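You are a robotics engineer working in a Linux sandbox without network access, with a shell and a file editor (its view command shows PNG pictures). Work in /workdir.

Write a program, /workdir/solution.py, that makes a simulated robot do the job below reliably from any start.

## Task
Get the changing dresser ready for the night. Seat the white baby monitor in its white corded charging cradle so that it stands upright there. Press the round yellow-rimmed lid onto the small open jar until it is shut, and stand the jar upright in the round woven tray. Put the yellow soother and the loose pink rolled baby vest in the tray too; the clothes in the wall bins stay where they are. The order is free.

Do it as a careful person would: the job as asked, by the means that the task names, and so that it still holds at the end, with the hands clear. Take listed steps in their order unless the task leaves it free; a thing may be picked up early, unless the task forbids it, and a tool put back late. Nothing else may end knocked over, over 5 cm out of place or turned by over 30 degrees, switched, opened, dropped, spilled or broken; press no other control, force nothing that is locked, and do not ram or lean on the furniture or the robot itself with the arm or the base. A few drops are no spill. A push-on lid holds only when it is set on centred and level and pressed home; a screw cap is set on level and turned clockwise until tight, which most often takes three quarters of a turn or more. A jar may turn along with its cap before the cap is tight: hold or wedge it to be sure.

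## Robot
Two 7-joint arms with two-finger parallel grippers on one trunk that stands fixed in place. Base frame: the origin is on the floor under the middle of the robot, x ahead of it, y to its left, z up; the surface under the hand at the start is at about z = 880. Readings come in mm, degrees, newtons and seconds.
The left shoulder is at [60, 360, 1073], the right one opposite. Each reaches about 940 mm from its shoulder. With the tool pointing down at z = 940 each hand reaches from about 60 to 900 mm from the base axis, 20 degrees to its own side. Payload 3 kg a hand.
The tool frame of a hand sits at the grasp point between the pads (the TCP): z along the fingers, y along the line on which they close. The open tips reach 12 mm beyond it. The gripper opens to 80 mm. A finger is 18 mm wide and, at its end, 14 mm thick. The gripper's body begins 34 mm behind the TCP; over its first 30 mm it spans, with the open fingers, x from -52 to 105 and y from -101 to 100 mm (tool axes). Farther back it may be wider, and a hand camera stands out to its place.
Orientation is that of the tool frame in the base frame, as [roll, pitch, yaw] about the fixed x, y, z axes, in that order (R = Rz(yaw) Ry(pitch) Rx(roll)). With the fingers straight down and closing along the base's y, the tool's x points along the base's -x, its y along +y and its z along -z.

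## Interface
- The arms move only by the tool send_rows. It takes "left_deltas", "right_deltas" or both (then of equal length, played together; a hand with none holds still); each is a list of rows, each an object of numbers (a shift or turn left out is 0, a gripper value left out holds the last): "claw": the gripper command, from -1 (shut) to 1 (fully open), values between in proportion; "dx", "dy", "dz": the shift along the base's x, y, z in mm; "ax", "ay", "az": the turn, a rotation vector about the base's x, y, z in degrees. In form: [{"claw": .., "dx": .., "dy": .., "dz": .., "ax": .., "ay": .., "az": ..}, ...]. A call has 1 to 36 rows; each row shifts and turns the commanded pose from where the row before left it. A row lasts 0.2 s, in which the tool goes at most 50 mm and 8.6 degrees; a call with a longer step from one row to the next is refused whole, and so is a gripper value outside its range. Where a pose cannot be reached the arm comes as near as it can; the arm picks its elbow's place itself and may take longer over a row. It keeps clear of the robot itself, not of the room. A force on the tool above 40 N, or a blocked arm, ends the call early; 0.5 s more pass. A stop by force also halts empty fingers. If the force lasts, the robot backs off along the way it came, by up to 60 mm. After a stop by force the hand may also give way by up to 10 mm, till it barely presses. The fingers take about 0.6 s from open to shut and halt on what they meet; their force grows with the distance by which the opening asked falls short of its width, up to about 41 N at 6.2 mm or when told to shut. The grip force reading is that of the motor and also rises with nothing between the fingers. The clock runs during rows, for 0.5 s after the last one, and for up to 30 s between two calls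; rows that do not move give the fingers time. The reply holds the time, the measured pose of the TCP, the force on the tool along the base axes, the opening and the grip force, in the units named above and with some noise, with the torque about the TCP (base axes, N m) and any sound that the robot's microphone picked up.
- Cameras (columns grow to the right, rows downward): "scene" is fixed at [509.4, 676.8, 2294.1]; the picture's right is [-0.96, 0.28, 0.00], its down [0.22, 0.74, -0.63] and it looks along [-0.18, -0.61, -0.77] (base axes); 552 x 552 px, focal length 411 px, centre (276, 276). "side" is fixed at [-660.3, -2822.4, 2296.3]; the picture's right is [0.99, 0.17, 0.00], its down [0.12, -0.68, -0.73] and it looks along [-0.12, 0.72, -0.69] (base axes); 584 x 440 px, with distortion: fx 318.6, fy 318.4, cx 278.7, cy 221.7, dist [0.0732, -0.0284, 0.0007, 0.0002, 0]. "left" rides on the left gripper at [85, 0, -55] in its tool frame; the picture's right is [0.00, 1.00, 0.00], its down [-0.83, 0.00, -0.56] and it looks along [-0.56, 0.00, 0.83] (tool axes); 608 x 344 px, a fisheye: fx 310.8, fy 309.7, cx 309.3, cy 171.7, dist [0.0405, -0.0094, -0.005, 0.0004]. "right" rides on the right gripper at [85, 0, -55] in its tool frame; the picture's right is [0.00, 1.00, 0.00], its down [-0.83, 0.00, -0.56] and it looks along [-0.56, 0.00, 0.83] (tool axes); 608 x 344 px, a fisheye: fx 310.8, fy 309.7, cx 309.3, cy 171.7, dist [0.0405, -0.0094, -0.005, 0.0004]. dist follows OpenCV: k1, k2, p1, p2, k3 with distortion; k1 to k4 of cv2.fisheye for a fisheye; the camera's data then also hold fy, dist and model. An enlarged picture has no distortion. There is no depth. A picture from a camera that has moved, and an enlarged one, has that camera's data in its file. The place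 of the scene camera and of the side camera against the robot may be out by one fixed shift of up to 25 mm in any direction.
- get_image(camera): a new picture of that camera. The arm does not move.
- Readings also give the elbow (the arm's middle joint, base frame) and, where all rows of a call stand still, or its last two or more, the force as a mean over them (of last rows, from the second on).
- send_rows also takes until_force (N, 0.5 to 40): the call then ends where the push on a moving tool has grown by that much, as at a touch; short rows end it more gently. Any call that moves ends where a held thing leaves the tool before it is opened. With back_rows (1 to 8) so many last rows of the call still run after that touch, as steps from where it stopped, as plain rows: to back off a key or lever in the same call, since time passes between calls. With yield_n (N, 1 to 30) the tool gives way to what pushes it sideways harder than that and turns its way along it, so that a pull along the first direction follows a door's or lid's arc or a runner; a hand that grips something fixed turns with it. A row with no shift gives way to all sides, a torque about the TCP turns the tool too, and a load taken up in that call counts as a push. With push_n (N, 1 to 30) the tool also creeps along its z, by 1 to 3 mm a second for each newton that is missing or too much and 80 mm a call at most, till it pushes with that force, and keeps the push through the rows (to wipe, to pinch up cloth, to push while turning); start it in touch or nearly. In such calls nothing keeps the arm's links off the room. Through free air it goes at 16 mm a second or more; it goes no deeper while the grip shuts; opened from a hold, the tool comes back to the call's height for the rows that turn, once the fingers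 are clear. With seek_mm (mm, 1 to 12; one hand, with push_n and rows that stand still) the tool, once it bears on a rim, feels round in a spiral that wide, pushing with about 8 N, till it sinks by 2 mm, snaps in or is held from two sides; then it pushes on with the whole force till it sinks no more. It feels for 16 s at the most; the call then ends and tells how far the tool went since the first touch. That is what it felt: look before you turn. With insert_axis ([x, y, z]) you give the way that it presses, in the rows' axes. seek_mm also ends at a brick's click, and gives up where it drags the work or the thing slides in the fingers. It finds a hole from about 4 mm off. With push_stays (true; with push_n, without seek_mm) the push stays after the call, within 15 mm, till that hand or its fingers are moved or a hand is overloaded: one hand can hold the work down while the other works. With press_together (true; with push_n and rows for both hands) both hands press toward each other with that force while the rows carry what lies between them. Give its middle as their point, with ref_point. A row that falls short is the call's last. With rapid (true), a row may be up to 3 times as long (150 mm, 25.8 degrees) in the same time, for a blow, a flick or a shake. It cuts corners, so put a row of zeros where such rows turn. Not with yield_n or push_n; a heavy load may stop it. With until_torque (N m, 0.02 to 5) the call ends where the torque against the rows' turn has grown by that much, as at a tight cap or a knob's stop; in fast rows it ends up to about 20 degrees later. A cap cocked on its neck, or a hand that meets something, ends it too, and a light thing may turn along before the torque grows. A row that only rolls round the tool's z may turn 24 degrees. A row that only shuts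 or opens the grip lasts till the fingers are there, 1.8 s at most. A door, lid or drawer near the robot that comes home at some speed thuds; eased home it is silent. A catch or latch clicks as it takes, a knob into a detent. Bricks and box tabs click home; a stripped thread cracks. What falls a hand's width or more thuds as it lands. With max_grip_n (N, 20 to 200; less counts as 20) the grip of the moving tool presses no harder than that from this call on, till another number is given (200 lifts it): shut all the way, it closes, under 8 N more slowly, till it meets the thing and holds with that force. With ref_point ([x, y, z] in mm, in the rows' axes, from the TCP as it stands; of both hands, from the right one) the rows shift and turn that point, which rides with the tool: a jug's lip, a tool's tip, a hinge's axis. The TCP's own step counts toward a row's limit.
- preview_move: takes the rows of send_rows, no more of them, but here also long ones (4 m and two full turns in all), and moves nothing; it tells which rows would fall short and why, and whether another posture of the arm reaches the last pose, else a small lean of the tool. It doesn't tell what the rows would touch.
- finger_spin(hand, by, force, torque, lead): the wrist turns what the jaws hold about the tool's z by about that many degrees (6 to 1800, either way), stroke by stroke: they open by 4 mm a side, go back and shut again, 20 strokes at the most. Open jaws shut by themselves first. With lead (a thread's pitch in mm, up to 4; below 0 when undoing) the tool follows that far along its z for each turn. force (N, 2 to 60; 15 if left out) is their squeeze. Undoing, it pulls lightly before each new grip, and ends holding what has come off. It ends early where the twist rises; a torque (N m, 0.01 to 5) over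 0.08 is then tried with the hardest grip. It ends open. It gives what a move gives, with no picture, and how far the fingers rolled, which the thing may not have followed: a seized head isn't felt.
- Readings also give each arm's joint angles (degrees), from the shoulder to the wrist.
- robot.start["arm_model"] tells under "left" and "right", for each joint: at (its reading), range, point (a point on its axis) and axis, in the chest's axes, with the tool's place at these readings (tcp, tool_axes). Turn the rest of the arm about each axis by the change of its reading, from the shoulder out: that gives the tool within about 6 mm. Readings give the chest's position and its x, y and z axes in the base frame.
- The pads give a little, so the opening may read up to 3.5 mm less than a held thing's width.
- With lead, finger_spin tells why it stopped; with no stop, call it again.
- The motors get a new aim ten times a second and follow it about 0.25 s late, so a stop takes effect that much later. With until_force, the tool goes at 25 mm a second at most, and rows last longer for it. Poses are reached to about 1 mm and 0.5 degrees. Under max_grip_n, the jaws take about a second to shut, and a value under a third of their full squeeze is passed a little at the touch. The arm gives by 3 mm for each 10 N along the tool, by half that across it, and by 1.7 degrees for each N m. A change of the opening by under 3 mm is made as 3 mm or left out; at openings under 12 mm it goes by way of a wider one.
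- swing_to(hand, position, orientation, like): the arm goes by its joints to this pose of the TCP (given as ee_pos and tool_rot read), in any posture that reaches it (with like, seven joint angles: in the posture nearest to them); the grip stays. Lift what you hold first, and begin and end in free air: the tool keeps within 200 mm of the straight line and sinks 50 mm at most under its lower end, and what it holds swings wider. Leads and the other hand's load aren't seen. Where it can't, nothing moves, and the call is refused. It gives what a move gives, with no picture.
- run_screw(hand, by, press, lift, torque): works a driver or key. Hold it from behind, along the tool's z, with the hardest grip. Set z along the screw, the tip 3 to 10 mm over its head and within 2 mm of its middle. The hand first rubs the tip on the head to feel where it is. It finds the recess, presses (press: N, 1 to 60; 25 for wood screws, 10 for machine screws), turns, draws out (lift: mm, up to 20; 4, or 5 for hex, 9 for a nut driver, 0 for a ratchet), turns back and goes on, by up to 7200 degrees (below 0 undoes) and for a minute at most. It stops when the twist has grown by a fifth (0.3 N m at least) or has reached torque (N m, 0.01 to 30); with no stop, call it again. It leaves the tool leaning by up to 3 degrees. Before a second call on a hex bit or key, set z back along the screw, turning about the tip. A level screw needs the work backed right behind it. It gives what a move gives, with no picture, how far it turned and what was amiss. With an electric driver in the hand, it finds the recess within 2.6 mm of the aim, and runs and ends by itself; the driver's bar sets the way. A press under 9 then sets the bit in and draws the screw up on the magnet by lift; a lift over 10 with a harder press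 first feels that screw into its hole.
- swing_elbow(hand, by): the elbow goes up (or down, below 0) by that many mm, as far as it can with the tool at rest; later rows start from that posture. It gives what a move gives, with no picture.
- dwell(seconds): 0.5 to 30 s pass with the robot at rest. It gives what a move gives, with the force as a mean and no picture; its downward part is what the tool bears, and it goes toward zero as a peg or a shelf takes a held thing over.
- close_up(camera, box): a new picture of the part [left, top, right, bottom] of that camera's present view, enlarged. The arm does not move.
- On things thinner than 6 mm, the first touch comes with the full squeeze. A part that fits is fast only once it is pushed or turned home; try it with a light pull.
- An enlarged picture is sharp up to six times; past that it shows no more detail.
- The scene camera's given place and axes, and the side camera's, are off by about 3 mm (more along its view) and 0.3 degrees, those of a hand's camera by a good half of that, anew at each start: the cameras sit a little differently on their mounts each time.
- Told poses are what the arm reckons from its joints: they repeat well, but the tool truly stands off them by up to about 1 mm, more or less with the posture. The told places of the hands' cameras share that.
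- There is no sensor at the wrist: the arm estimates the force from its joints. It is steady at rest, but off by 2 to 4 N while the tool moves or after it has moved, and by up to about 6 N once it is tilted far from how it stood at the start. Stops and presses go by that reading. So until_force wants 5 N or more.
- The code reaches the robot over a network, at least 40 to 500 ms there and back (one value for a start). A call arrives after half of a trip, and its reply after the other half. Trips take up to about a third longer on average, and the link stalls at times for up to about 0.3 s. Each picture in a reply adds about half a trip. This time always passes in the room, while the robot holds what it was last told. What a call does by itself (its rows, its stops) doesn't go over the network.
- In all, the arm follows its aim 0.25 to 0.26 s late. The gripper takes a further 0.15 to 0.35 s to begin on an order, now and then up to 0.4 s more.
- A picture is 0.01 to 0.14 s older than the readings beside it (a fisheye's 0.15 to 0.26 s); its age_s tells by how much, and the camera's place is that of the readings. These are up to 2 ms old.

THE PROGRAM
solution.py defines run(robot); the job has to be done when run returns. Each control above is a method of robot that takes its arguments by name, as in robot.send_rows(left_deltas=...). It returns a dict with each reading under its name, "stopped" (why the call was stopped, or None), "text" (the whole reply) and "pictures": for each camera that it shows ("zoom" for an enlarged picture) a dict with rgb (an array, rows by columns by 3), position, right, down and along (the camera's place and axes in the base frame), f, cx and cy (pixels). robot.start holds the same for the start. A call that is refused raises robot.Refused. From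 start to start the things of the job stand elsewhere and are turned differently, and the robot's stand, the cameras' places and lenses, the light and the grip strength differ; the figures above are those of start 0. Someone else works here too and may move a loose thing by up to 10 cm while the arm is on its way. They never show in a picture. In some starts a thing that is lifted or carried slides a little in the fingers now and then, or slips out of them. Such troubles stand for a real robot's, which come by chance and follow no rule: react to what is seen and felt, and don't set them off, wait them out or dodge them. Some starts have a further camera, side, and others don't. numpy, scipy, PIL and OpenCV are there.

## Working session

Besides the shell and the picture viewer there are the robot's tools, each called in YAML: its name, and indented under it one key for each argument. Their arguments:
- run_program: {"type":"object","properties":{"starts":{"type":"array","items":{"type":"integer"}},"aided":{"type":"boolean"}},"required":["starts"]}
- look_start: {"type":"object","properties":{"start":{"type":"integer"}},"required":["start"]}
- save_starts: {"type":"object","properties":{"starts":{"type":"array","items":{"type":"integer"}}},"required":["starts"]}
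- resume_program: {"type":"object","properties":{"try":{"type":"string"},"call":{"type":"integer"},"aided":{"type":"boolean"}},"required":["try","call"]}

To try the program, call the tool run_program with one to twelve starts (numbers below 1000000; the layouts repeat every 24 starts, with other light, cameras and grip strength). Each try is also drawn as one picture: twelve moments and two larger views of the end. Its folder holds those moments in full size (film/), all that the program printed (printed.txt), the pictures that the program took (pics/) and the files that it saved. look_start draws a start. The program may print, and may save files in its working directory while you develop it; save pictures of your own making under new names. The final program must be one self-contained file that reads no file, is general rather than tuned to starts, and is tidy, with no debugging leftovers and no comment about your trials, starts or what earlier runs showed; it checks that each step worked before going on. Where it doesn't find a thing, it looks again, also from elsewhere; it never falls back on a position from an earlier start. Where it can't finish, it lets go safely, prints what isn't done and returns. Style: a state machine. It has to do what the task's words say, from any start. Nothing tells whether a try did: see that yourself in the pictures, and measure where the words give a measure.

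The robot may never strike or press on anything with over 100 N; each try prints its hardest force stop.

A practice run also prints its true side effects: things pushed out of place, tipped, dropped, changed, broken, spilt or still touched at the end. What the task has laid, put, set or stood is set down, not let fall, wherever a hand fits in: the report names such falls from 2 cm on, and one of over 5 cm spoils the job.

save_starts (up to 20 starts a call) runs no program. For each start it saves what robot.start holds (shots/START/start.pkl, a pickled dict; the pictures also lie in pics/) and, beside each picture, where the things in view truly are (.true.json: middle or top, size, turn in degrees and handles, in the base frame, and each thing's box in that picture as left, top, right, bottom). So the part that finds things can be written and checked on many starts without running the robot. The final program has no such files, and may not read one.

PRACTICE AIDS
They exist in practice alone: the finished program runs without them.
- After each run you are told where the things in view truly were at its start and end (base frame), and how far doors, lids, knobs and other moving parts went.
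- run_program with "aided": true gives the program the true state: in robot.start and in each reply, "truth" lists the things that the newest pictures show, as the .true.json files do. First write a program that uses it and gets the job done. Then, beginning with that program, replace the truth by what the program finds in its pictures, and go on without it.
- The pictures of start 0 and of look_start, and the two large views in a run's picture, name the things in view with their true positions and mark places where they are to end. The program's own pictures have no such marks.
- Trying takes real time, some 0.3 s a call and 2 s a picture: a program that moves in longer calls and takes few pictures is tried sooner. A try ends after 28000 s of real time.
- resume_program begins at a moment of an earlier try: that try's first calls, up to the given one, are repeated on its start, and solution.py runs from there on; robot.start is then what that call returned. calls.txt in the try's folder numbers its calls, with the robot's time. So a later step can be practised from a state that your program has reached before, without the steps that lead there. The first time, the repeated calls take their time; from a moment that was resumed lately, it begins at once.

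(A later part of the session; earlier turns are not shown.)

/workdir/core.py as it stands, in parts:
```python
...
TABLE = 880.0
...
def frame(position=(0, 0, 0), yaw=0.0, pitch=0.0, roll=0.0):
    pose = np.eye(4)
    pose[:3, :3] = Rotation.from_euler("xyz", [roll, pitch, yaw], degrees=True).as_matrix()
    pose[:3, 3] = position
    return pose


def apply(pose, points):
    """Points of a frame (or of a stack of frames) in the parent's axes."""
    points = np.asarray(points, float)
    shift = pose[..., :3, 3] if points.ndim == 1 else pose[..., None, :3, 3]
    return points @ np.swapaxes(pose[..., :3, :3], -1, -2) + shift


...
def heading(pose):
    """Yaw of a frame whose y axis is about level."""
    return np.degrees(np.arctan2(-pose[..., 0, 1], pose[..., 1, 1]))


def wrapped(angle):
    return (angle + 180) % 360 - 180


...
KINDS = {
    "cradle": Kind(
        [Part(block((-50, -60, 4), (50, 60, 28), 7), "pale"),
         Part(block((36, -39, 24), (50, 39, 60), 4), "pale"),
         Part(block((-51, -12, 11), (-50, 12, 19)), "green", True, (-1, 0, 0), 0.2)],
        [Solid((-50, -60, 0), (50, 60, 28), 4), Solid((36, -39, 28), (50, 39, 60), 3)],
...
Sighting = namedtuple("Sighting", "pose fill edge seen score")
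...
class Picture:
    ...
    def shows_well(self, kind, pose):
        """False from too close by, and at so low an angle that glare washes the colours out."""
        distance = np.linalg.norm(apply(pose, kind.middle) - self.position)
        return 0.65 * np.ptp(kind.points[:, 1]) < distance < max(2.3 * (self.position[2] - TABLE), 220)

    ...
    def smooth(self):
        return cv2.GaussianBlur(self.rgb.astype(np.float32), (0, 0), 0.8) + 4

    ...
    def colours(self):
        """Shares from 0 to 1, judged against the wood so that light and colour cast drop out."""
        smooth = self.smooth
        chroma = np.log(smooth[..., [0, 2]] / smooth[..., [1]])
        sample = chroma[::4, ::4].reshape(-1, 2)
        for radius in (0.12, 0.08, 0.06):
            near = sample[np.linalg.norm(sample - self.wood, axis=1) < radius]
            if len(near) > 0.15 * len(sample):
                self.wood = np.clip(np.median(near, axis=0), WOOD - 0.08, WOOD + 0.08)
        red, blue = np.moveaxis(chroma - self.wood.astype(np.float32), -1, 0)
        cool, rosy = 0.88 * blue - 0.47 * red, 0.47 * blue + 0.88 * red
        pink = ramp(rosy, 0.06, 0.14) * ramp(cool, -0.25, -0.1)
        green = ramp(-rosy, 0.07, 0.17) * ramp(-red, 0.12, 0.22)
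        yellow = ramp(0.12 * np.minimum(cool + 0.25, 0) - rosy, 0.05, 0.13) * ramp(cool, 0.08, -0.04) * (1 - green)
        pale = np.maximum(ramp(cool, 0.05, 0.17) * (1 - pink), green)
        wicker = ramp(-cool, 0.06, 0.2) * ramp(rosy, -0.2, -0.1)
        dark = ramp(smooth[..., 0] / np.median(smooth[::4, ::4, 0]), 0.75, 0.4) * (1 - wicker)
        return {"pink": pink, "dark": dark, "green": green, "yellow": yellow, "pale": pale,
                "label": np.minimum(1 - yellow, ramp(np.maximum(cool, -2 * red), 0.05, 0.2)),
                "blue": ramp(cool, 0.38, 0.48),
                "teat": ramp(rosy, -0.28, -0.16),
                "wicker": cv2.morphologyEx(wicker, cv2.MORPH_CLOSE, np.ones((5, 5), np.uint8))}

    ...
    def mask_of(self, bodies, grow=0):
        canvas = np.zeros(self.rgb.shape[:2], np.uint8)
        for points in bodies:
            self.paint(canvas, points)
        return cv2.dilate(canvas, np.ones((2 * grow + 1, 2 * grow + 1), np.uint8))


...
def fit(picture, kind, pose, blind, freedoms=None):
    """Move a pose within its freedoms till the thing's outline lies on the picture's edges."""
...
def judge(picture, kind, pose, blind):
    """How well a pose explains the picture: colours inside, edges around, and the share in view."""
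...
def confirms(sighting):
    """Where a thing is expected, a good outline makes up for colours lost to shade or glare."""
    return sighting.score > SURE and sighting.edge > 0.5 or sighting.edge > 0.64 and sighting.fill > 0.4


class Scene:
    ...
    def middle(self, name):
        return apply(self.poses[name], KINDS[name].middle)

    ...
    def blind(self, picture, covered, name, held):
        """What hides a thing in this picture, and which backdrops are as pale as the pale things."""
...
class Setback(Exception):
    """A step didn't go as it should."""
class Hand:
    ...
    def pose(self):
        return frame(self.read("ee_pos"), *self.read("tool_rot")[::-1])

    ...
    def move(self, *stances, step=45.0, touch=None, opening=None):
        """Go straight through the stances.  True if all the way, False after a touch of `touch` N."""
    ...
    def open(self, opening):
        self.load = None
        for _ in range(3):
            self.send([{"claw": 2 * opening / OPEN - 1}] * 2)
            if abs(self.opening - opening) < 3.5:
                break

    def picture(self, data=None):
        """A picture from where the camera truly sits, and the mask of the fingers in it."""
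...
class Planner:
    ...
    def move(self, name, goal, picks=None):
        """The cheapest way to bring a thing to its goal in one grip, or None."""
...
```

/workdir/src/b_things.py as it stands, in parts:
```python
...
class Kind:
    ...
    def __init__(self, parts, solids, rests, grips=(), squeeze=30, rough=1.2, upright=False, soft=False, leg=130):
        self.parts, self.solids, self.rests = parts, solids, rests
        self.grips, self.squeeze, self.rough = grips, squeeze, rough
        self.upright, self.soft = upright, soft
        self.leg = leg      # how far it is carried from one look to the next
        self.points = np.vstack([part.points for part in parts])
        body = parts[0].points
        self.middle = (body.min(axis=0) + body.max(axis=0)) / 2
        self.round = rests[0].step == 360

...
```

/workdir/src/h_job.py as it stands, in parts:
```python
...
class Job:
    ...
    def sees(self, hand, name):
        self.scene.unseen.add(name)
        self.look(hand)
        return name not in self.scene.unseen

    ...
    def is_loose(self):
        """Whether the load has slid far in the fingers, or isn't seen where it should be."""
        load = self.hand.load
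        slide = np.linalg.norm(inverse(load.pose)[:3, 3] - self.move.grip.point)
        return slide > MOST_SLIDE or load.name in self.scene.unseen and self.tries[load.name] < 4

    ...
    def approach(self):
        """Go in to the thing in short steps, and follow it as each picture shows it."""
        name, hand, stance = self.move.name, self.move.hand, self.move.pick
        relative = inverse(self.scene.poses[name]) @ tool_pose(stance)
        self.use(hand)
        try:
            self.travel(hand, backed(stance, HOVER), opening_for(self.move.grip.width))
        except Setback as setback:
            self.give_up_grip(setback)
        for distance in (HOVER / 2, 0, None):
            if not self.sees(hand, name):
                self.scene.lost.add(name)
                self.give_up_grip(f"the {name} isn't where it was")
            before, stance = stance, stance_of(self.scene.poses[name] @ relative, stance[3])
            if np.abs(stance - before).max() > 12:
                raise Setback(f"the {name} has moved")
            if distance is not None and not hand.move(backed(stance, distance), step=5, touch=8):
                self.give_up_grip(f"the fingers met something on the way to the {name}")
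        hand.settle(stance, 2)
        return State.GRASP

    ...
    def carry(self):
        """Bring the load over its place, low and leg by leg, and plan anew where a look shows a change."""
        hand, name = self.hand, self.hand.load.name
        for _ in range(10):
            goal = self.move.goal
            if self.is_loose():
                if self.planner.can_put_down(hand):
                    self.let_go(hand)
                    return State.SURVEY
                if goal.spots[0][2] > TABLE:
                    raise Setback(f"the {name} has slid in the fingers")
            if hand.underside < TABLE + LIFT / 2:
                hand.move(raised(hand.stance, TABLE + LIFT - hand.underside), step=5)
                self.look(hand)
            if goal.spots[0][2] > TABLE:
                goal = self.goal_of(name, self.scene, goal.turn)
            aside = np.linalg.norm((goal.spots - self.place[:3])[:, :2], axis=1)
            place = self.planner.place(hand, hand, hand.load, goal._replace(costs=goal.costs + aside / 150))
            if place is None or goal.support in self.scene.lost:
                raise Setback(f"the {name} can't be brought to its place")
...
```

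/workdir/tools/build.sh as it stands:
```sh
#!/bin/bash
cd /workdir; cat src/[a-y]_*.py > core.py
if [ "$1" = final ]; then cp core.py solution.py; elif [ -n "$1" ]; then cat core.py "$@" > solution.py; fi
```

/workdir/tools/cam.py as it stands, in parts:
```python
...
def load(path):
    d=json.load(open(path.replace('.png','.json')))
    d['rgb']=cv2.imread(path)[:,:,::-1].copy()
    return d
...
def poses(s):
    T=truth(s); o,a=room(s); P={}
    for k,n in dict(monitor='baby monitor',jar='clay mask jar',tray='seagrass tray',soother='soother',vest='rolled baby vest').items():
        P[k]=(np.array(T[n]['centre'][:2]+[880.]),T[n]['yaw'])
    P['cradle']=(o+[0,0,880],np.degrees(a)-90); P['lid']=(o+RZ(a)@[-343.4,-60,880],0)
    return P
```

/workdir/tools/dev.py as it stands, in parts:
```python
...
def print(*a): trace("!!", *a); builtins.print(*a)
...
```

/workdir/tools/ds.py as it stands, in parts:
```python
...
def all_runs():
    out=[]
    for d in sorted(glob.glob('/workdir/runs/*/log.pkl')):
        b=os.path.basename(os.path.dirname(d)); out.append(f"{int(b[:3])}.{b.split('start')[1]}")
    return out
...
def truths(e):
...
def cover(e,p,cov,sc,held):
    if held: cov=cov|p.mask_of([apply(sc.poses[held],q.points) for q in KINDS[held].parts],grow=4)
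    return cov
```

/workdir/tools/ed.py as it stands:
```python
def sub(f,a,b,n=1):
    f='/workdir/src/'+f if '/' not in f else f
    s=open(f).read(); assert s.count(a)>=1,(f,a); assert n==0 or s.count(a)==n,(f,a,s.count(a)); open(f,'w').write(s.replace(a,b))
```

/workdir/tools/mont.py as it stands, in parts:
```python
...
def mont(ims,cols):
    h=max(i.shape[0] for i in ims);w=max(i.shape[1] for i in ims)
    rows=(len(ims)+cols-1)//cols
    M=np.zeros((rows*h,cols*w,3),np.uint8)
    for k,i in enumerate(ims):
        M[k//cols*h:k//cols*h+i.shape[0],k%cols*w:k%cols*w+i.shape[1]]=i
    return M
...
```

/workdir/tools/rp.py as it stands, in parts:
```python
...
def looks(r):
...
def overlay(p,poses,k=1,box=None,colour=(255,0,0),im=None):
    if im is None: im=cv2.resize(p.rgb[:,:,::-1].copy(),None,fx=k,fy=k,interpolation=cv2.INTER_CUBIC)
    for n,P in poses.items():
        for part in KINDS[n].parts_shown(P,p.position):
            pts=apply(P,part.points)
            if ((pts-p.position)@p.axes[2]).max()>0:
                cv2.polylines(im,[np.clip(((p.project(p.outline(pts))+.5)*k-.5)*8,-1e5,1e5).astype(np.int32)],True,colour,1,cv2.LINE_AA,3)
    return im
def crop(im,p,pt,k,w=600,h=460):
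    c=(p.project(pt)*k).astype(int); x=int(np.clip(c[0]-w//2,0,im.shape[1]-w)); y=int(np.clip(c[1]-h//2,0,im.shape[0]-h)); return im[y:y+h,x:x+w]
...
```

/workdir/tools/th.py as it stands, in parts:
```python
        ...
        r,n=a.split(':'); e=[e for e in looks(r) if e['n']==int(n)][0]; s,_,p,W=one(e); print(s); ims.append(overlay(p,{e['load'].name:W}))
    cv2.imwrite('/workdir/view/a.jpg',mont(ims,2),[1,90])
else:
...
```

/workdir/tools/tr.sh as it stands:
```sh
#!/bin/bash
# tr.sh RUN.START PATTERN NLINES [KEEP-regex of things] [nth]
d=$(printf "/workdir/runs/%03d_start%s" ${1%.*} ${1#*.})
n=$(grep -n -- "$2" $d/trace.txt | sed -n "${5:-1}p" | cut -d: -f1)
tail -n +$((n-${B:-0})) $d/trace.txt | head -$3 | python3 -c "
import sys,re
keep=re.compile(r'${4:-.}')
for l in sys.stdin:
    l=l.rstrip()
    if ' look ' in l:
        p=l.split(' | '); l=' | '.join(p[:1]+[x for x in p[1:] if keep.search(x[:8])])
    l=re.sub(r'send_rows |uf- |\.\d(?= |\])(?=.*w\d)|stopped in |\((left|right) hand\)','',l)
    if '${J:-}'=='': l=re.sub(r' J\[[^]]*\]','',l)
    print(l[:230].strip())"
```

```bash
cd /workdir && for s in 34 53 51 36 23; do echo "== $s"; tac runs/010_start$s/trace.txt | awk '/MOVE monitor/{print; exit} {print}' | tac | awk '/SURVEY/{exit} {print}' | grep "look\|MOVE" | python3 -c "
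import sys
for l in sys.stdin:
    p=l.strip().split(' | '); 
    if 'MOVE' in l or 'cradle' in l: print(p[0][:80],*[x for x in p if x.startswith(('crad','*mon','moni'))],sep=' | ')"; done
```

```text
== 34
MOVE monitor right cost 7.5 w66 [393 -164 977 -95 45] -> [652 227 1001 6 45]  cp
#235 look r | cradle s0.92v0.6 @[656 238 892]y6 e[7.2 8.7] | *monito s0.92v0.2 e[0.7 -0.7 0.7]T1 in[68.9 0.5 67.6]
#238 look r | cradle s0.88v0.4 e[5.4 6.6] | *monito s0.90v0.2 e[0.5 -0.3 -0.1]T1 in[68.8 0.6 67.7]
== 53
MOVE monitor left cost 4.2 w34 [355 -137 976 -112 30] -> [762 171 1000 -95 30]  
#175 look l | cradle s0.93v0.5 e[1.4 -2.7] | *monito s0.96v0.6 e[0.2 0.1 0.9] in[40.2 -0.5 87.1]
#177 look l | cradle s0.79v0.7 e[1.4 -3.8] | *monito s0.96v0.6 e[-0.2 -0.7 1.1]T1 in[41.0 -0.3 86.0]
#179 look l | cradle s0.79v0.5 e[1.4 -3.8] | *monito s0.95v0.5 e[-0.3 -0.9 2.6]T1 in[41.0 -0.2 84.7]
#181 look l | cradle s0.74v0.4 e[1.4 -3.8] | *monito s0.95v0.4 e[-0.6 -0.9 2.3]T1 in[41.2 -0.2 84.6]
#184 look l | cradle s0.78v0.4 e[1.4 -3.8] | *monito s0.95v0.4 e[-0.5 -0.4 1.7]T2 in[41.0 -0.6 84.7]
#188 look l | cradle s0.88v0.4 e[1.4 -3.8] | monito s0.84v0.6 e[0.2 0.7]
== 51
MOVE monitor left cost 4.4 w34 [490 255 976 -146 30] -> [681 189 1000 -92 30]  c
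#21 look l | cradle s0.93v0.6 e[0.2 -5.0] | *monito s0.95v0.6 e[-1.0 0.7 1.2] in[41.0 -0.4 86.3]
#23 look l | cradle s0.80v0.7 e[1.8 -5.2] | *monito s0.96v0.6 e[-0.4 0.2 0.6]T1 in[40.7 0.0 86.9]
#25 look l | cradle s0.78v0.5 e[1.8 -5.2] | *monito s0.94v0.5 e[-0.7 0.0 1.3]T1 in[39.9 -0.7 86.7]
#27 look l | cradle s0.75v0.4 e[1.8 -5.2] | *monito s0.95v0.4 e[-0.1 0.8 1.7]T1 in[40.0 -0.5 86.7]
#30 look l | cradle s0.78v0.4 e[1.8 -5.2] | *monito s0.95v0.4 e[-0.6 -0.3 0.7]T1 in[40.4 -0.4 86.5]
#34 look l | cradle s0.87v0.4 e[1.8 -5.2] | monito s0.83v0.6 e[-0.4 0.5]
== 36
MOVE monitor left cost 4.1 w34 [564 34 976 -76 30] -> [725 179 1000 -89 30]  cpu
#157 look l | cradle s0.91v0.3 e[4.1 -3.6] | *monito s0.95v0.6 e[0.8 -0.7 1.7] in[39.6 0.6 86.3]
#159 look l | cradle s0.91v0.5 e[1.8 -4.4] | *monito s0.95v0.6 e[0.9 -0.2 1.3] in[40.0 0.5 86.1]
#161 look l | cradle s0.76v0.7 e[2.6 -5.4] | *monito s0.95v0.6 e[0.8 -0.7 0.1] in[39.9 0.7 87.4]
#163 look l | cradle s0.77v0.5 e[2.6 -5.4] | *monito s0.93v0.4 e[0.9 -1.1 1.1] in[39.2 0.7 87.0]
#165 look l | cradle s0.74v0.4 e[2.6 -5.4] | *monito s0.95v0.4 e[0.4 -0.1 0.7]T1 in[39.4 0.8 86.9]
#168 look l | cradle s0.77v0.4 e[2.6 -5.4] | *monito s0.96v0.4 e[0.3 -0.7 1.4]T1 in[39.7 0.6 86.7]
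#172 look l | cradle s0.87v0.4 e[2.6 -5.4] | monito s0.82v0.6 e[0.3 -0.4]
== 23
MOVE monitor left cost 5.1 w34 [350 103 976 -38 30] -> [661 292 1000 -83 30]  cp
#89 look l | cradle s0.89v0.4 e[4.5 -1.1] | *monito s0.95v0.6 e[1.1 -0.8 1.6] in[39.3 0.0 86.5]
#91 look l | cradle s0.91v0.6 e[4.5 -1.1] | *monito s0.96v0.6 e[0.4 -0.3 1.3] in[40.1 0.1 86.3]
#93 look l | cradle s0.92v0.7 e[4.9 -5.4] | *monito s0.96v0.6 e[0.8 -0.2 1.0]T1 in[39.8 0.1 86.2]
#95 look l | cradle s0.76v0.7 e[4.3 -5.8] | *monito s0.96v0.6 e[0.2 -0.1 1.5] in[39.9 -0.0 86.4]
#97 look l | cradle s0.75v0.5 e[4.3 -5.8] | *monito s0.96v0.4 e[0.7 0.1 1.7]T1 in[39.5 -0.2 86.0]
#99 look l | cradle s0.73v0.4 e[4.3 -5.8] | *monito s0.95v0.4 e[0.1 -0.0 1.3] in[38.7 0.1 86.4]
#102 look l | cradle s0.72v0.4 e[4.3 -5.8] | *monito s0.95v0.4 e[0.6 0.2 2.0]T1 in[38.9 -0.1 86.4]
#106 look l | cradle s0.84v0.4 e[4.3 -5.8] | monito s0.80v0.6 e[0.1 0.2]
```

```bash
cd /workdir && tools/tr.sh 10.49 "MOVE monitor" 22 "moni" | tail -14 | cut -c1-150; tools/tr.sh 10.17 "MOVE monitor" 22 "moni" 2 | tail -14 | cut -c1-150; cd tools; cat > t4.py <<'E'
"""true-pose overlay: t4.py name zoom run:n ..."""
from ds import *
name,k=sys.argv[1],float(sys.argv[2]); ims=[]
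for a in sys.argv[3:]:
    r,n=a.split(':'); e=[e for e in looks(r) if e['n']==int(n)][0]; p,cov=picture(e); sc,sure,held=truths(e)
    im=overlay(p,{name:sc.poses[name]},k); im=crop(im,p,sc.middle(name),k).copy(); cv2.putText(im,a+(' T' if name in sure else ' est'),(4,14),0,0.5,(0,0,255),1); ims.append(im)
cv2.imwrite('/workdir/view/a.jpg',mont(ims,2 if len(ims)<5 else 3),[1,92])
E
OMP_NUM_THREADS=1 timeout 100 python3 t4.py cradle 2 10.23:93 10.23:95 10.36:161 10.34:235
```

```text
#137 look l | monito s0.96v0.4 e[1.1 0.4]
GRASP
#138 t186 l n1 [627 -63 977 6 44] w66.1 g38.3 F[1 -2 -3]
#139 t187 l n2 [627 -63 977 6 44] w66.1 g38.5 F[0 -2 -2]
#140 t188 l n4 [627 -63 992 6 44] w66.1 g38.0 F[3 -1 -4]
#141 look l | *monito s0.96v0.4 e[2.3 0.4 -18.8] in[91.2 -0.3 95.1]
CARRY
#142 t190 l n7 uf7 [627 -63 993 6 44] w66.1 g37.9 F[3 -1 -2] row 3 : TOUCH
#143 t192 l n2 [628 -63 993 6 44] w80.1 g0.1 F[3 -1 -2]
#144 t194 l n6 [603 -66 1017 6 44] w80.1 g0.0 F[2 -2 -5]
SURVEY
#146 t197 l n12 [319 193 1216 -0 -7] w80.1 g0.1 F[1 -0 1]
#147 look l | monito s0.05v0.3 LOST
#149 t200 l n9 [249 470 1229 0 -0] w80.1 g0.0 F[0 -3 -2]
#220 look l | monito s0.97v0.5 e[-0.8 0.4]
GRASP
#221 t357 l n1 [563 -34 977 -5 45] w66.0 g27.4 F[-0 -1 0]
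#222 t358 l n2 [563 -34 977 -5 45] w66.0 g28.2 F[-1 -1 0]
#223 t360 l n4 [563 -34 992 -5 45] w66.0 g28.0 F[-0 -1 0]
#224 look l | *monito s0.97v0.5 e[1.5 -0.9 -2.1] in[79.2 -0.4 82.8]
CARRY
#225 t362 l n14 uf7 [563 -34 992 -5 45] w66.0 g27.7 F[-0 -1 0] row 3 : TOUCH
#226 t364 l n2 [563 -34 992 -5 45] w80.0 g0.1 F[-0 -1 0]
#227 t366 l n6 [538 -31 1017 -5 45] w80.0 g0.0 F[2 -1 0]
SURVEY
#229 t370 l n13 [513 197 1215 -4 -8] w80.0 g0.1 F[1 0 2]
#230 look l | monito s0.80v1.0 e[-0.5 -2.7]
CHOOSE
```

View /workdir/view/a.jpg

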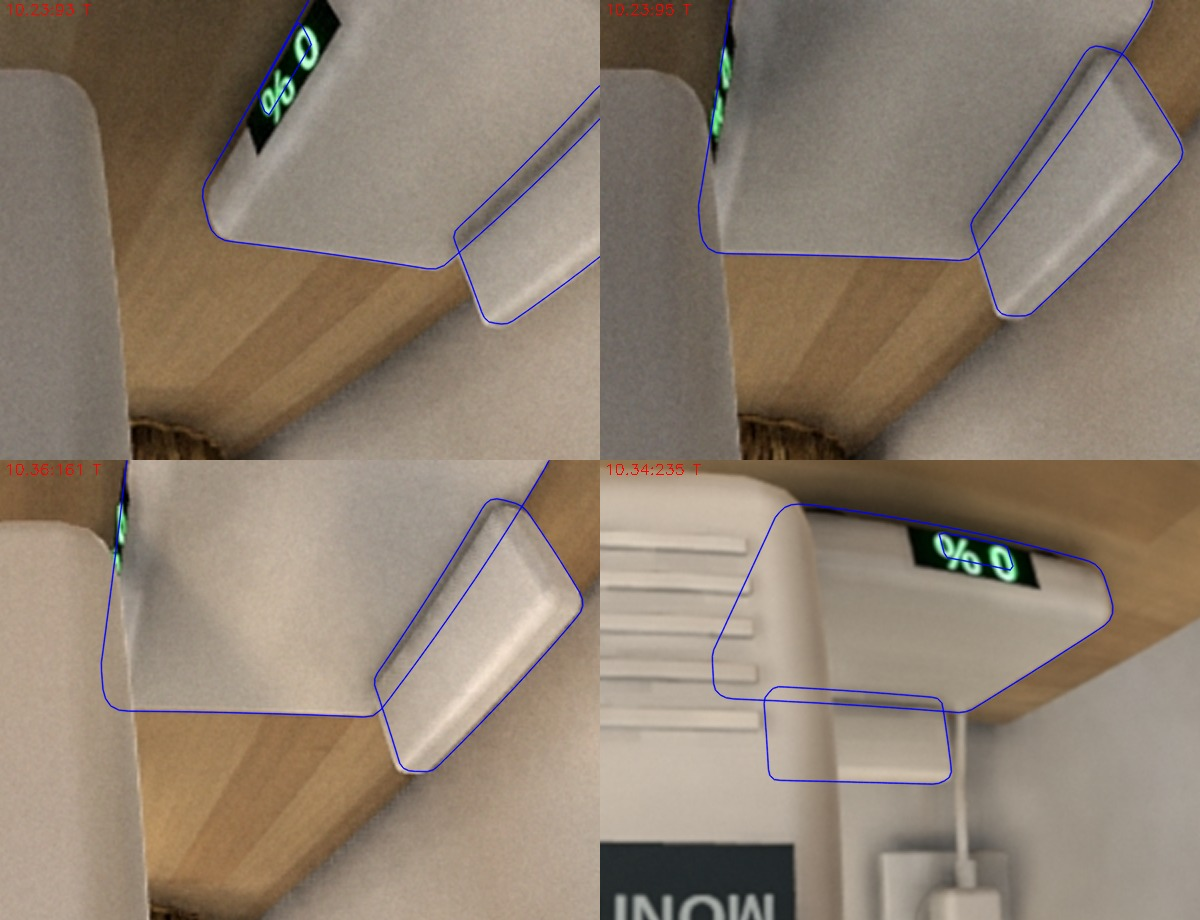

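```bash
cd /workdir/tools; cat t2.py; OMP_NUM_THREADS=1 timeout 100 python3 t2.py 10.23:93:cradle 10.36:161:cradle 10.34:235:cradle 10.34:200:monitor
```

```text
from ds import *
np.set_printoptions(precision=2,suppress=True)
ims=[]
for a in sys.argv[1:]:
    r,n,name=a.split(':'); L={e['n']:e for e in looks(r)}; e=L[int(n)]; name=name.replace('_',' ')
    p,cov=picture(e); sc,sure,held=truths(e); cov=cover(e,p,cov,sc,held)
    b=sc.blind(p,cov,name,held); k=KINDS[name]; s=fit(p,k,sc.poses[name],b)
    print(a,np.array(s[1:]),p.wood,[(q.colour,round(float(p.colours[q.colour][p.mask_of([apply(s.pose,q.points)])>0].mean()),2)) for q in k.parts_shown(s.pose,p.position)])
    pts,nr,off=find_edges(p,k,s.pose,b,2.5*k.rough)
    z=1.5 if name in('soother','vest','jar','shut jar','lid') else 1
    im=overlay(p,{name:s.pose},z)
    c=cv2.resize((255*p.colours[k.parts[0].colour]*(1-0.5*(b.murky if k.parts[0].colour=='pale' else b.covered))).astype(np.uint8),None,fx=z,fy=z); c=cv2.cvtColor(c,cv2.COLOR_GRAY2BGR)
    for px,nn,o in zip(p.project(pts),nr,off):
        cv2.circle(c,tuple(((px+nn*np.nan_to_num(o))*z).astype(int).tolist()),1,(0,0,255) if np.isnan(o) else (0,255,0),-1)
    ims+=[crop(x,p,sc.middle(name),z,450,340).copy() for x in(im,c)]; cv2.putText(ims[-2],a,(4,14),0,0.5,(0,0,255),1)
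cv2.imwrite('/workdir/view/a.jpg',mont(ims,4))
10.23:93:cradle [0.99 0.86 0.64 0.89] [ 0.2  -0.33] [('pale', 0.99), ('pale', 1.0), ('green', 1.0)]
10.36:161:cradle [1.   0.91 0.64 0.93] [ 0.23 -0.36] [('pale', 1.0), ('pale', 1.0)]
10.34:235:cradle [0.99 0.86 0.55 0.89] [ 0.21 -0.37] [('pale', 1.0), ('pale', 1.0), ('green', 1.0)]
10.34:200:monitor [0.38 0.62 0.37 0.11] [ 0.2  -0.34] [('pale', 0.49)]
```

View /workdir/view/a.jpg

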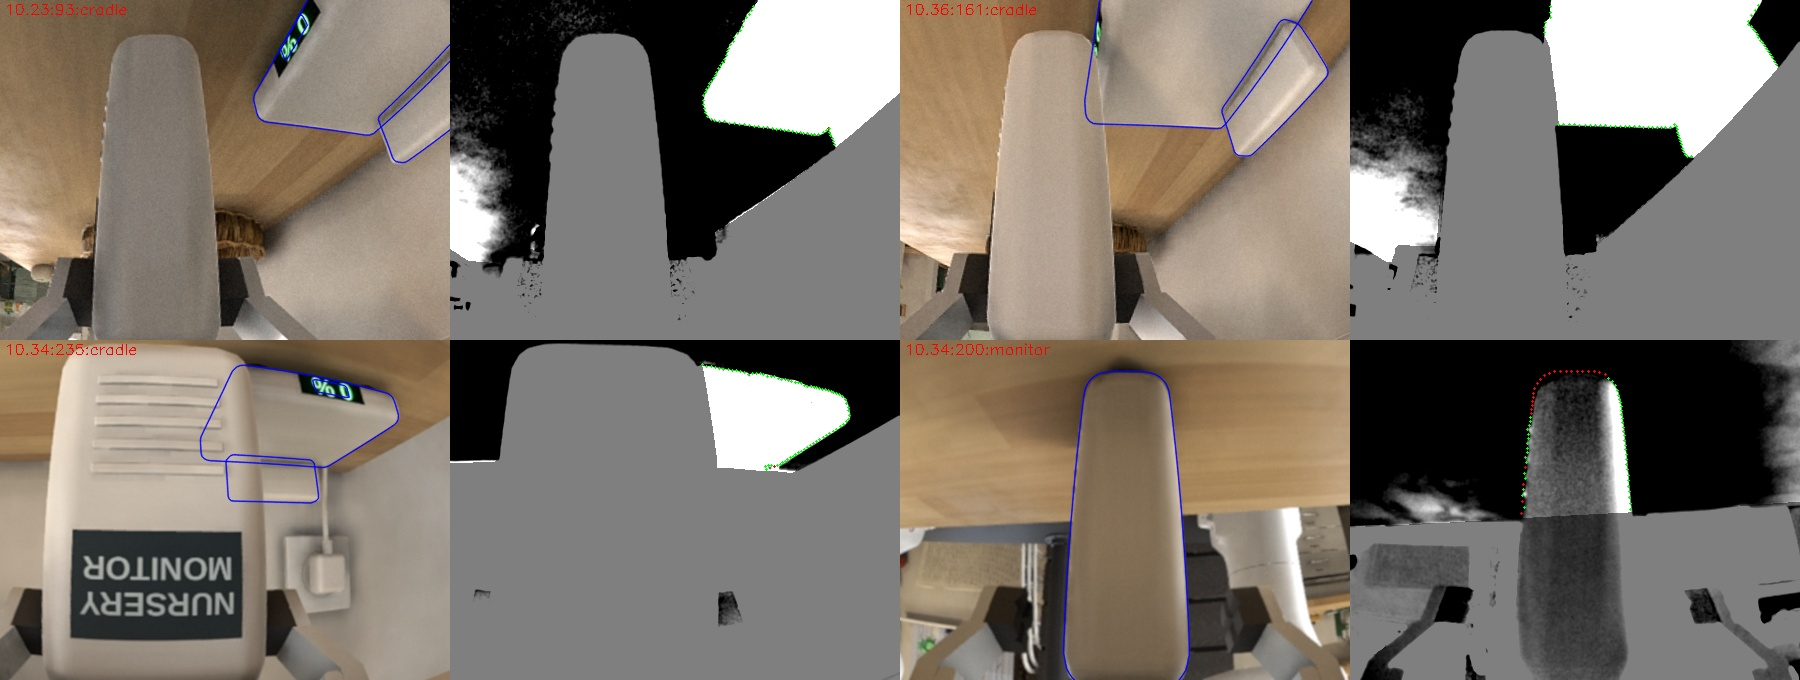

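```bash
cd /workdir/tools; cat > /tmp/t.py <<'E'
import sys; sys.path.insert(0,'/workdir/tools')
from ds import *
np.set_printoptions(precision=1,suppress=True)
for r,n in (('10.23',93),('10.36',161),('10.34',235),('10.51',23)):
    e=[e for e in looks(r) if e['n']==n][0]; p,cov=picture(e); sc,sure,held=truths(e); cov=cover(e,p,cov,sc,held)
    k=KINDS['cradle']; P=sc.poses['cradle']; A=e['after']['poses']['cradle']; B=e['scene']['poses']['cradle']
    s=fit(p,k,P,sc.blind(p,cov,'cradle',held))
    print(r,[ (t['name'],t.get('centre'),t.get('yaw'),t.get('foot_top_z')) for t in e['truth'] if 'cradle' in t['name']],'cradle' in sure)
    print('  true',P[:3,3],heading(P),'fit',s.pose[:3,3],heading(s.pose).round(1),'before',B[:3,3],heading(B).round(1),'after',A[:3,3],heading(A).round(1))
E
OMP_NUM_THREADS=1 timeout 100 python3 /tmp/t.py
```

```text
10.23 [('monitor cradle seat', None, -83.0, None), ('monitor cradle', [657.0, 285.0, 910.0], -83.0, [880.0, 940.0]), ('monitor cradle cord', [731.0, 360.0, 904.0], None, None), ('monitor cradle plug', [763.0, 388.0, 1000.0], -83.0, [980.0, 1020.0])] True
  true [657.5 285.1 880. ] 7.0 fit [659.4 284.4 880. ] 7.6 before [662. 284. 876.] 6.7 after [662.4 279.7 876. ] 8.2
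10.36 [('monitor cradle seat', None, -89.0, None), ('monitor cradle', [717.0, 171.0, 910.0], -89.0, [880.0, 940.0]), ('monitor cradle cord', [798.0, 238.0, 904.0], None, None), ('monitor cradle plug', [833.0, 262.0, 1000.0], -89.0, [980.0, 1020.0])] True
  true [717.5 171.  880. ] 1.0 fit [716.4 171.6 880. ] -0.3 before [719.3 166.6 876. ] 1.1 after [720.1 165.6 876. ] 0.1
10.34 [('monitor cradle seat', None, -84.0, None), ('monitor cradle', [648.0, 229.0, 910.0], -84.0, [880.0, 940.0]), ('monitor cradle cord', [723.0, 303.0, 904.0], None, None), ('monitor cradle plug', [756.0, 331.0, 1000.0], -84.0, [980.0, 1020.0])] True
  true [648.5 229.1 880. ] 6.000000000000001 fit [651.5 230.  880. ] 5.8 before [652.  226.5 876. ] 5.9 after [655.7 237.7 876. ] 5.6
10.51 [('monitor cradle seat', None, -93.0, None), ('monitor cradle', [679.0, 181.0, 910.0], -93.0, [880.0, 940.0]), ('monitor cradle cord', [764.0, 243.0, 904.0], None, None), ('monitor cradle plug', [801.0, 266.0, 1000.0], -93.0, [980.0, 1020.0])] True
  true [679.5 181.  880. ] -3.0000000000000004 fit [677.1 182.5 880. ] -3.4 before [679.7 176.  876. ] -2.7 after [681.3 175.8 876. ] -3.2
```

```bash
cd /workdir && python3 - <<'E'
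import sys; sys.path.insert(0,'tools')
from ed import sub
sub('b_things.py','''np.vstack([part.points for part in parts])
''','''np.vstack([part.points for part in parts] + [np.zeros(3)])
''')
sub('h_job.py','''                if goal.spots[0][2] > TABLE:
                    raise Setback(f"the {name} has slid in the fingers")
''','''                if goal.support and name in self.scene.unseen:
                    raise Setback(f"the {name} isn't seen in the fingers as it was gripped")
''')
sub('h_job.py','''            if self.is_loose():
                if self.planner''','''            if self.is_loose():
                if name in self.scene.unseen:
                    hand.failures.append(self.move.pick)
                if self.planner''')
sub('h_job.py','''            if not self.sees(hand, name):
                self.scene.lost.add(name)
''','''            if not self.sees(hand, name) and distance is not None:
                self.scene.lost.add(name)
''')
E
cd tools; cat > /tmp/t.py <<'E'
import sys; sys.path.insert(0,'/workdir/tools')
from ds import *
np.set_printoptions(precision=2,suppress=True,linewidth=200)
# chroma of monitor pixels and of wood next to it, in views with low fill
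for r in all_runs():
    if not r.startswith(('8.','9.','10.')): continue
    for e in looks(r):
        sc,sure,held=truths(e)
        if 'monitor' not in sure or np.linalg.norm(sc.middle('monitor')-e['data']['position'])>200: continue
        p,cov=picture(e); k=KINDS['monitor']; P=sc.poses['monitor']; b=sc.blind(p,cov,'monitor',held); s=judge(p,k,P,b)
        if s.fill<0.8 and s.seen>.2:
            m=p.mask_of([apply(P,k.parts[0].points)]); ring=cv2.dilate(m,np.ones((31,31),np.uint8))-cv2.dilate(m,np.ones((9,9),np.uint8))
            ch=np.log(p.smooth[...,[0,2]]/p.smooth[...,[1]])-p.wood; cool=.88*ch[...,1]-.47*ch[...,0]
            print(r,e['n'],np.array(s[1:]),'wood',p.wood,'mon',np.percentile(cool[(m>0)&(b.murky==0)],[10,50,90]),'ring',np.percentile(cool[(ring>0)&(b.murky==0)],[10,50,90]),'yaw',round(float(heading(e['pose']))))
E
./build.sh; OMP_NUM_THREADS=1 timeout 400 python3 /tmp/t.py
```

```text
8.10 114 [0.56 0.81 0.58 0.25] wood [ 0.17 -0.33] mon [0.09 0.12 0.17] ring [-0.07 -0.03 -0.01] yaw 178
8.10 141 [0.78 0.48 0.32 0.38] wood [ 0.23 -0.38] mon [0.21 0.3  0.31] ring [-0.07 -0.01  0.15] yaw 1
8.16 72 [0.72 0.65 0.71 0.34] wood [ 0.18 -0.33] mon [0.11 0.14 0.17] ring [-0.08 -0.02  0.04] yaw -145
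8.16 79 [0.72 0.76 0.7  0.37] wood [ 0.18 -0.33] mon [0.11 0.14 0.16] ring [-0.08 -0.02  0.04] yaw -146
9.17 183 [0.78 0.46 0.32 0.37] wood [ 0.2  -0.36] mon [0.07 0.29 0.32] ring [-0.07  0.02  0.15] yaw -7
9.34 113 [0.54 0.58 0.6  0.21] wood [ 0.2  -0.34] mon [0.08 0.11 0.21] ring [-0.05 -0.03 -0.  ] yaw 177
9.34 115 [0.49 0.68 0.51 0.19] wood [ 0.2  -0.34] mon [0.07 0.1  0.2 ] ring [-0.06 -0.03 -0.01] yaw 178
9.34 123 [0.59 0.68 0.58 0.27] wood [ 0.2  -0.35] mon [0.08 0.11 0.23] ring [-0.05 -0.03 -0.  ] yaw 175
9.34 125 [0.49 0.68 0.51 0.19] wood [ 0.2  -0.34] mon [0.07 0.1  0.2 ] ring [-0.06 -0.03 -0.01] yaw 177
9.34 153 [0.7  0.5  0.32 0.32] wood [ 0.21 -0.36] mon [0.08 0.2  0.25] ring [-0.06 -0.02  0.15] yaw -1
9.40 63 [0.76 0.66 0.71 0.39] wood [ 0.2  -0.33] mon [0.12 0.15 0.17] ring [-0.07 -0.01  0.05] yaw -146
9.40 65 [0.74 0.79 0.59 0.46] wood [ 0.21 -0.33] mon [0.11 0.15 0.16] ring [-0.07 -0.    0.06] yaw -147
10.17 266 [0.73 0.28 0.31 0.26] wood [ 0.2  -0.36] mon [0.03 0.28 0.32] ring [-0.07  0.01  0.05] yaw -5
10.34 196 [0.56 0.61 0.59 0.23] wood [ 0.2  -0.34] mon [0.08 0.11 0.2 ] ring [-0.05 -0.03 -0.  ] yaw 177
10.34 198 [0.5  0.7  0.51 0.2 ] wood [ 0.2  -0.34] mon [0.07 0.1  0.2 ] ring [-0.06 -0.04 -0.01] yaw 178
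10.34 200 [0.38 0.6  0.37 0.1 ] wood [ 0.2  -0.34] mon [0.06 0.09 0.17] ring [-0.07 -0.04 -0.01] yaw 178
10.48 194 [0.76 0.26 0.32 0.28] wood [ 0.23 -0.38] mon [0.25 0.33 0.34] ring [-0.07 -0.    0.03] yaw -3
```

```bash
cd /workdir/tools; cat > e2.py <<'E'
import pickle,sys; sys.path.insert(0,'/workdir')
from core import *
R=pickle.load(open('/tmp/ev.pkl','rb')); r=lambda s:confirms(Sighting(None,*s))
for lo,hi in((0,230),(230,2000)):
    X=[x for x in R if lo<=x['d']<hi and x['s'][2]>.2]
    print(lo,'miss',dict(Counter(x['name'] for x in X if x['pos'] and not r(x['s']))),'false',dict(Counter(x['name'] for x in X if not x['pos'] and r(x['s']))))
E
export OMP_NUM_THREADS=1; R=$(ls -d ../runs/009_start* ../runs/010_start* ../runs/008_start1[06] | sed 's/.*\/0*//; s/_start/./'); timeout 280 python3 ev.py $R | grep "^cradle\|^jar\|^monitor\|^shut" | cut -c1-200; python3 e2.py; sed -i 's/ramp(cool, 0.05, 0.17)/ramp(cool, 0.03, 0.13)/' ../src/c_vision.py; ./build.sh; timeout 280 python3 ev.py $R | grep "^cradle\|^jar\|^monitor\|^shut" | cut -c1-200; python3 e2.py
```

```text
cradle   pos 250 pct1/5/50 [0.76 0.8  0.9 ] <SURE 0 near131 min 0.70 bias [-0.16 -0.15] sd [1.84 1.18] far [0.8  0.24] [1.68 1.09] | neg 0 [0. 0. 0.] >SURE 0
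jar      pos 305 pct1/5/50 [0.52 0.75 0.91] <SURE 3 near122 min 0.70 bias [-0.42  0.04] sd [0.46 0.63] far [ 0.27 -0.39] [1.84 1.24] | neg 387 [0.28 0.59 0.77] >SURE 9
shut jar pos 356 pct1/5/50 [0.49 0.62 0.8 ] <SURE 4 near161 min 0.37 bias [ 0.05 -0.22] sd [0.83 0.53] far [ 0.5  -1.05] [1.89 1.43] | neg 584 [0.09 0.29 0.79] >SURE 1
monitor  pos 389 pct1/5/50 [0.25 0.43 0.87] <SURE 25 near171 min 0.11 bias [0.6  0.14] sd [1.29 0.63] far [ 0.56 -0.44] [1.44 1.22] | neg 602 [0.32 0.65 0.69] >SURE 21
0 miss {'shut jar': 1, 'monitor': 1} false {'monitor': 4, 'shut jar': 1, 'jar': 2, 'tray': 1, 'vest': 1}
230 miss {'monitor': 5, 'soother': 10, 'jar': 4, 'shut jar': 1, 'vest': 1} false {'jar': 2, 'vest': 1, 'monitor': 4}
cradle   pos 250 pct1/5/50 [0.77 0.82 0.91] <SURE 0 near131 min 0.68 bias [-0.13 -0.19] sd [1.83 1.11] far [0.75 0.25] [1.65 1.1 ] | neg 0 [0. 0. 0.] >SURE 0
jar      pos 305 pct1/5/50 [0.64 0.8  0.91] <SURE 0 near122 min 0.75 bias [-0.45  0.02] sd [0.46 0.63] far [-0.05 -0.43] [1.71 1.26] | neg 390 [0.33 0.6  0.8 ] >SURE 9
shut jar pos 356 pct1/5/50 [0.58 0.65 0.81] <SURE 3 near161 min 0.50 bias [-0.01 -0.23] sd [0.76 0.52] far [ 0.41 -1.01] [1.88 1.42] | neg 584 [0.09 0.28 0.74] >SURE 1
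monitor  pos 389 pct1/5/50 [0.41 0.55 0.88] <SURE 13 near171 min 0.32 bias [0.47 0.13] sd [1.34 0.63] far [ 0.21 -0.44] [1.51 1.22] | neg 609 [0.39 0.67 0.85] >SURE 26
0 miss {} false {'monitor': 6, 'shut jar': 1, 'jar': 2, 'tray': 1, 'vest': 1}
230 miss {'monitor': 1, 'soother': 10, 'shut jar': 1, 'vest': 1} false {'monitor': 6, 'jar': 2, 'vest': 1}
```

```bash
cd /workdir/tools; cat es.py | head -40; export OMP_NUM_THREADS=1; time timeout 560 python3 es.py $(ls -d ../runs/010_start* | sed 's/.*\/0*//; s/_start/./') 2>&1 | tail -30 | cut -c1-200
```

```text
"""search benchmark: forget things and see what a single picture finds"""
from ds import *
from multiprocessing import Pool
import time
def one(r):
  out=[]
  for i,e in enumerate(looks(r)):
    if i%2 and '-all' not in sys.argv: continue
    tr,sure,held=truths(e)
    if 'cradle' not in tr.poses: continue
    p,cov=picture(e); cov=cover(e,p,cov,tr,held)
    sc=copy.deepcopy(tr); sc.doubt={n:9 for n in sc.poses}
    gone=[n for n in sc.names if n not in('cradle',held)]
    for n in gone: sc.poses.pop(n,None); sc.lost.add(n)
    log={}; note=sc.note
    def n2(p,name,sg): log[name]=sg; note(p,name,sg)
    sc.note=n2; t=time.time(); sc.observe(p,cov,held); t=time.time()-t
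    for n in gone:
        k=KINDS[n]
        if n not in tr.poses: continue
        d=np.linalg.norm(tr.middle(n)-p.position)
        if n in sc.lost:
            ex=judge(p,k,tr.poses[n],tr.blind(p,cov,n,held))
            if n in sure and ex.seen>0.75 and p.shows_well(k,tr.poses[n]): out.append((n,'miss',f"{r}:{e['n']}(s{ex.score:.2f} d{d:.0f})",t))
        else:
            off=np.linalg.norm(sc.middle(n)-tr.middle(n)); y=wrapped(heading(sc.poses[n])-heading(tr.poses[n]))
            if n!='monitor': y=(y+90)%180-90
            bad=off>6+d/50+k.rough or sc.poses[n][2,2]<.9 or (not k.round and abs(y)>15)
            out.append((n,'bad' if bad else 'ok',f"{r}:{e['n']}(s{log[n].score:.2f} v{log[n].seen:.1f} d{d:.0f} o{off:.0f} y{y:.0f} {'LYING'*int(sc.poses[n][2,2]<.9)})",t))
  return out
if __name__=='__main__':
  R=sum(Pool(2).map(one,[a for a in sys.argv[1:] if a[0]!='-'] or all_runs()),[])
  print('time',np.mean([x[3] for x in R]),max(x[3] for x in R))
  for n in KINDS:
    L={k:[x[2] for x in R if x[:2]==(n,k)] for k in('ok','miss','bad')}
    print(n,'ok',len(L['ok']),'miss',len(L['miss']),*L['miss'][:5],'BAD',len(L['bad']),*L['bad'][:8])
time 0.9459268823117315 2.020716905593872
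cradle ok 0 miss 0 BAD 0
tray ok 61 miss 5 10.18:99(s0.78 d214) 10.23:68(s0.80 d197) 10.36:93(s0.78 d206) 10.49:93(s0.72 d202) 10.51:0(s0.68 d584) BAD 0
jar ok 36 miss 0 BAD 1 10.52:17(s0.52 v0.7 d170 o388 y-12 )
lid ok 37 miss 0 BAD 0
shut jar ok 63 miss 3 10.17:158(s0.87 d102) 10.34:165(s0.60 d103) 10.53:112(s0.72 d102) BAD 0
monitor ok 42 miss 0 BAD 15 10.17:5(s0.87 v0.6 d469 o0 y-168 ) 10.17:85(s0.54 v0.6 d479 o13 y-174 ) 10.17:118(s0.86 v0.6 d469 o1 y-168 ) 10.17:216(s0.52 v1.0 d168 o41 y-115 LYING) 10.17:220(s0.51 v1.0
soother ok 119 miss 3 10.18:21(s0.29 d267) 10.49:125(s0.71 d214) 10.8:0(s0.48 d506) BAD 3 10.17:85(s0.52 v1.0 d720 o10 y31 ) 10.34:205(s0.52 v1.0 d711 o15 y16 ) 10.36:124(s0.69 v0.9 d352 o15 y-5 )
vest ok 102 miss 1 10.23:0(s0.80 d603) BAD 10 10.17:173(s0.91 v0.7 d252 o15 y-0 ) 10.18:124(s0.67 v0.6 d97 o8 y44 ) 10.49:83(s0.84 v1.0 d275 o16 y0 ) 10.50:65(s0.83 v1.0 d149 o12 y-9 ) 10.52:166(s0.75
real	1m45.804s
user	3m20.012s
sys	0m0.922s
```

```bash
cd /workdir/tools; cat > /tmp/t.py <<'E'
import sys; sys.path.insert(0,'/workdir/tools')
from ds import *
np.set_printoptions(precision=2,suppress=True,linewidth=200)
rows=[]
for r in all_runs():
    if not r.startswith(('10.','9.')): continue
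    for e in looks(r):
        sc,sure,held=truths(e)
        if 'monitor' not in sure or 'cradle' not in sc.poses: continue
        A=e['after']
        if 'monitor' not in A['lost'] and abs(wrapped(heading(A['poses']['monitor'])-heading(sc.poses['monitor'])))>60: print('RUN FLIP',r,e['n'])
        p,cov=picture(e); cov=cover(e,p,cov,sc,held); k=KINDS['monitor']; P=sc.poses['monitor']; b=sc.blind(p,cov,'monitor',held); s=judge(p,k,P,b)
        if s.seen<.2 or not p.shows_well(k,P): continue
        s=fit(p,k,P,b); f=judge(p,k,s.pose@frame(yaw=180),b)
        rows.append((f.score/max(s.score,.01),s.score,f.score,s.seen,r,e['n'],np.linalg.norm(P[:3,3]-p.position)))
rows.sort(); q=np.array([x[0] for x in rows]); print(len(q),np.histogram(q,[0,.4,.55,.7,.85,.95,1.05,1.2,1.5,9]))
for x in rows[-12:]: print(np.array(x[:4]),*x[4:6],round(x[6]))
E
OMP_NUM_THREADS=1 timeout 400 python3 /tmp/t.py
```

```text
RUN FLIP 9.36 131
347 (array([150,  55,  41,   1,   4,  92,   2,   1,   1]), array([0.  , 0.4 , 0.55, 0.7 , 0.85, 0.95, 1.05, 1.2 , 1.5 , 9.  ]))
[1.01 0.91 0.92 0.72] 10.17 148 511
[1.01 0.92 0.93 0.73] 9.41 82 511
[1.02 0.92 0.93 0.69] 10.17 5 512
[1.02 0.92 0.93 0.69] 9.41 109 512
[1.02 0.88 0.9  0.89] 10.17 192 184
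[1.03 0.91 0.94 0.9 ] 9.41 142 187
[1.04 0.91 0.95 0.66] 10.18 0 505
[1.04 0.91 0.95 0.66] 9.18 0 505
[1.13 0.82 0.93 0.74] 9.41 5 509
[1.14 0.76 0.86 0.47] 10.52 0 364
[1.38 0.69 0.95 0.56] 10.49 117 297
[1.6  0.56 0.9  0.73] 9.17 109 512
```

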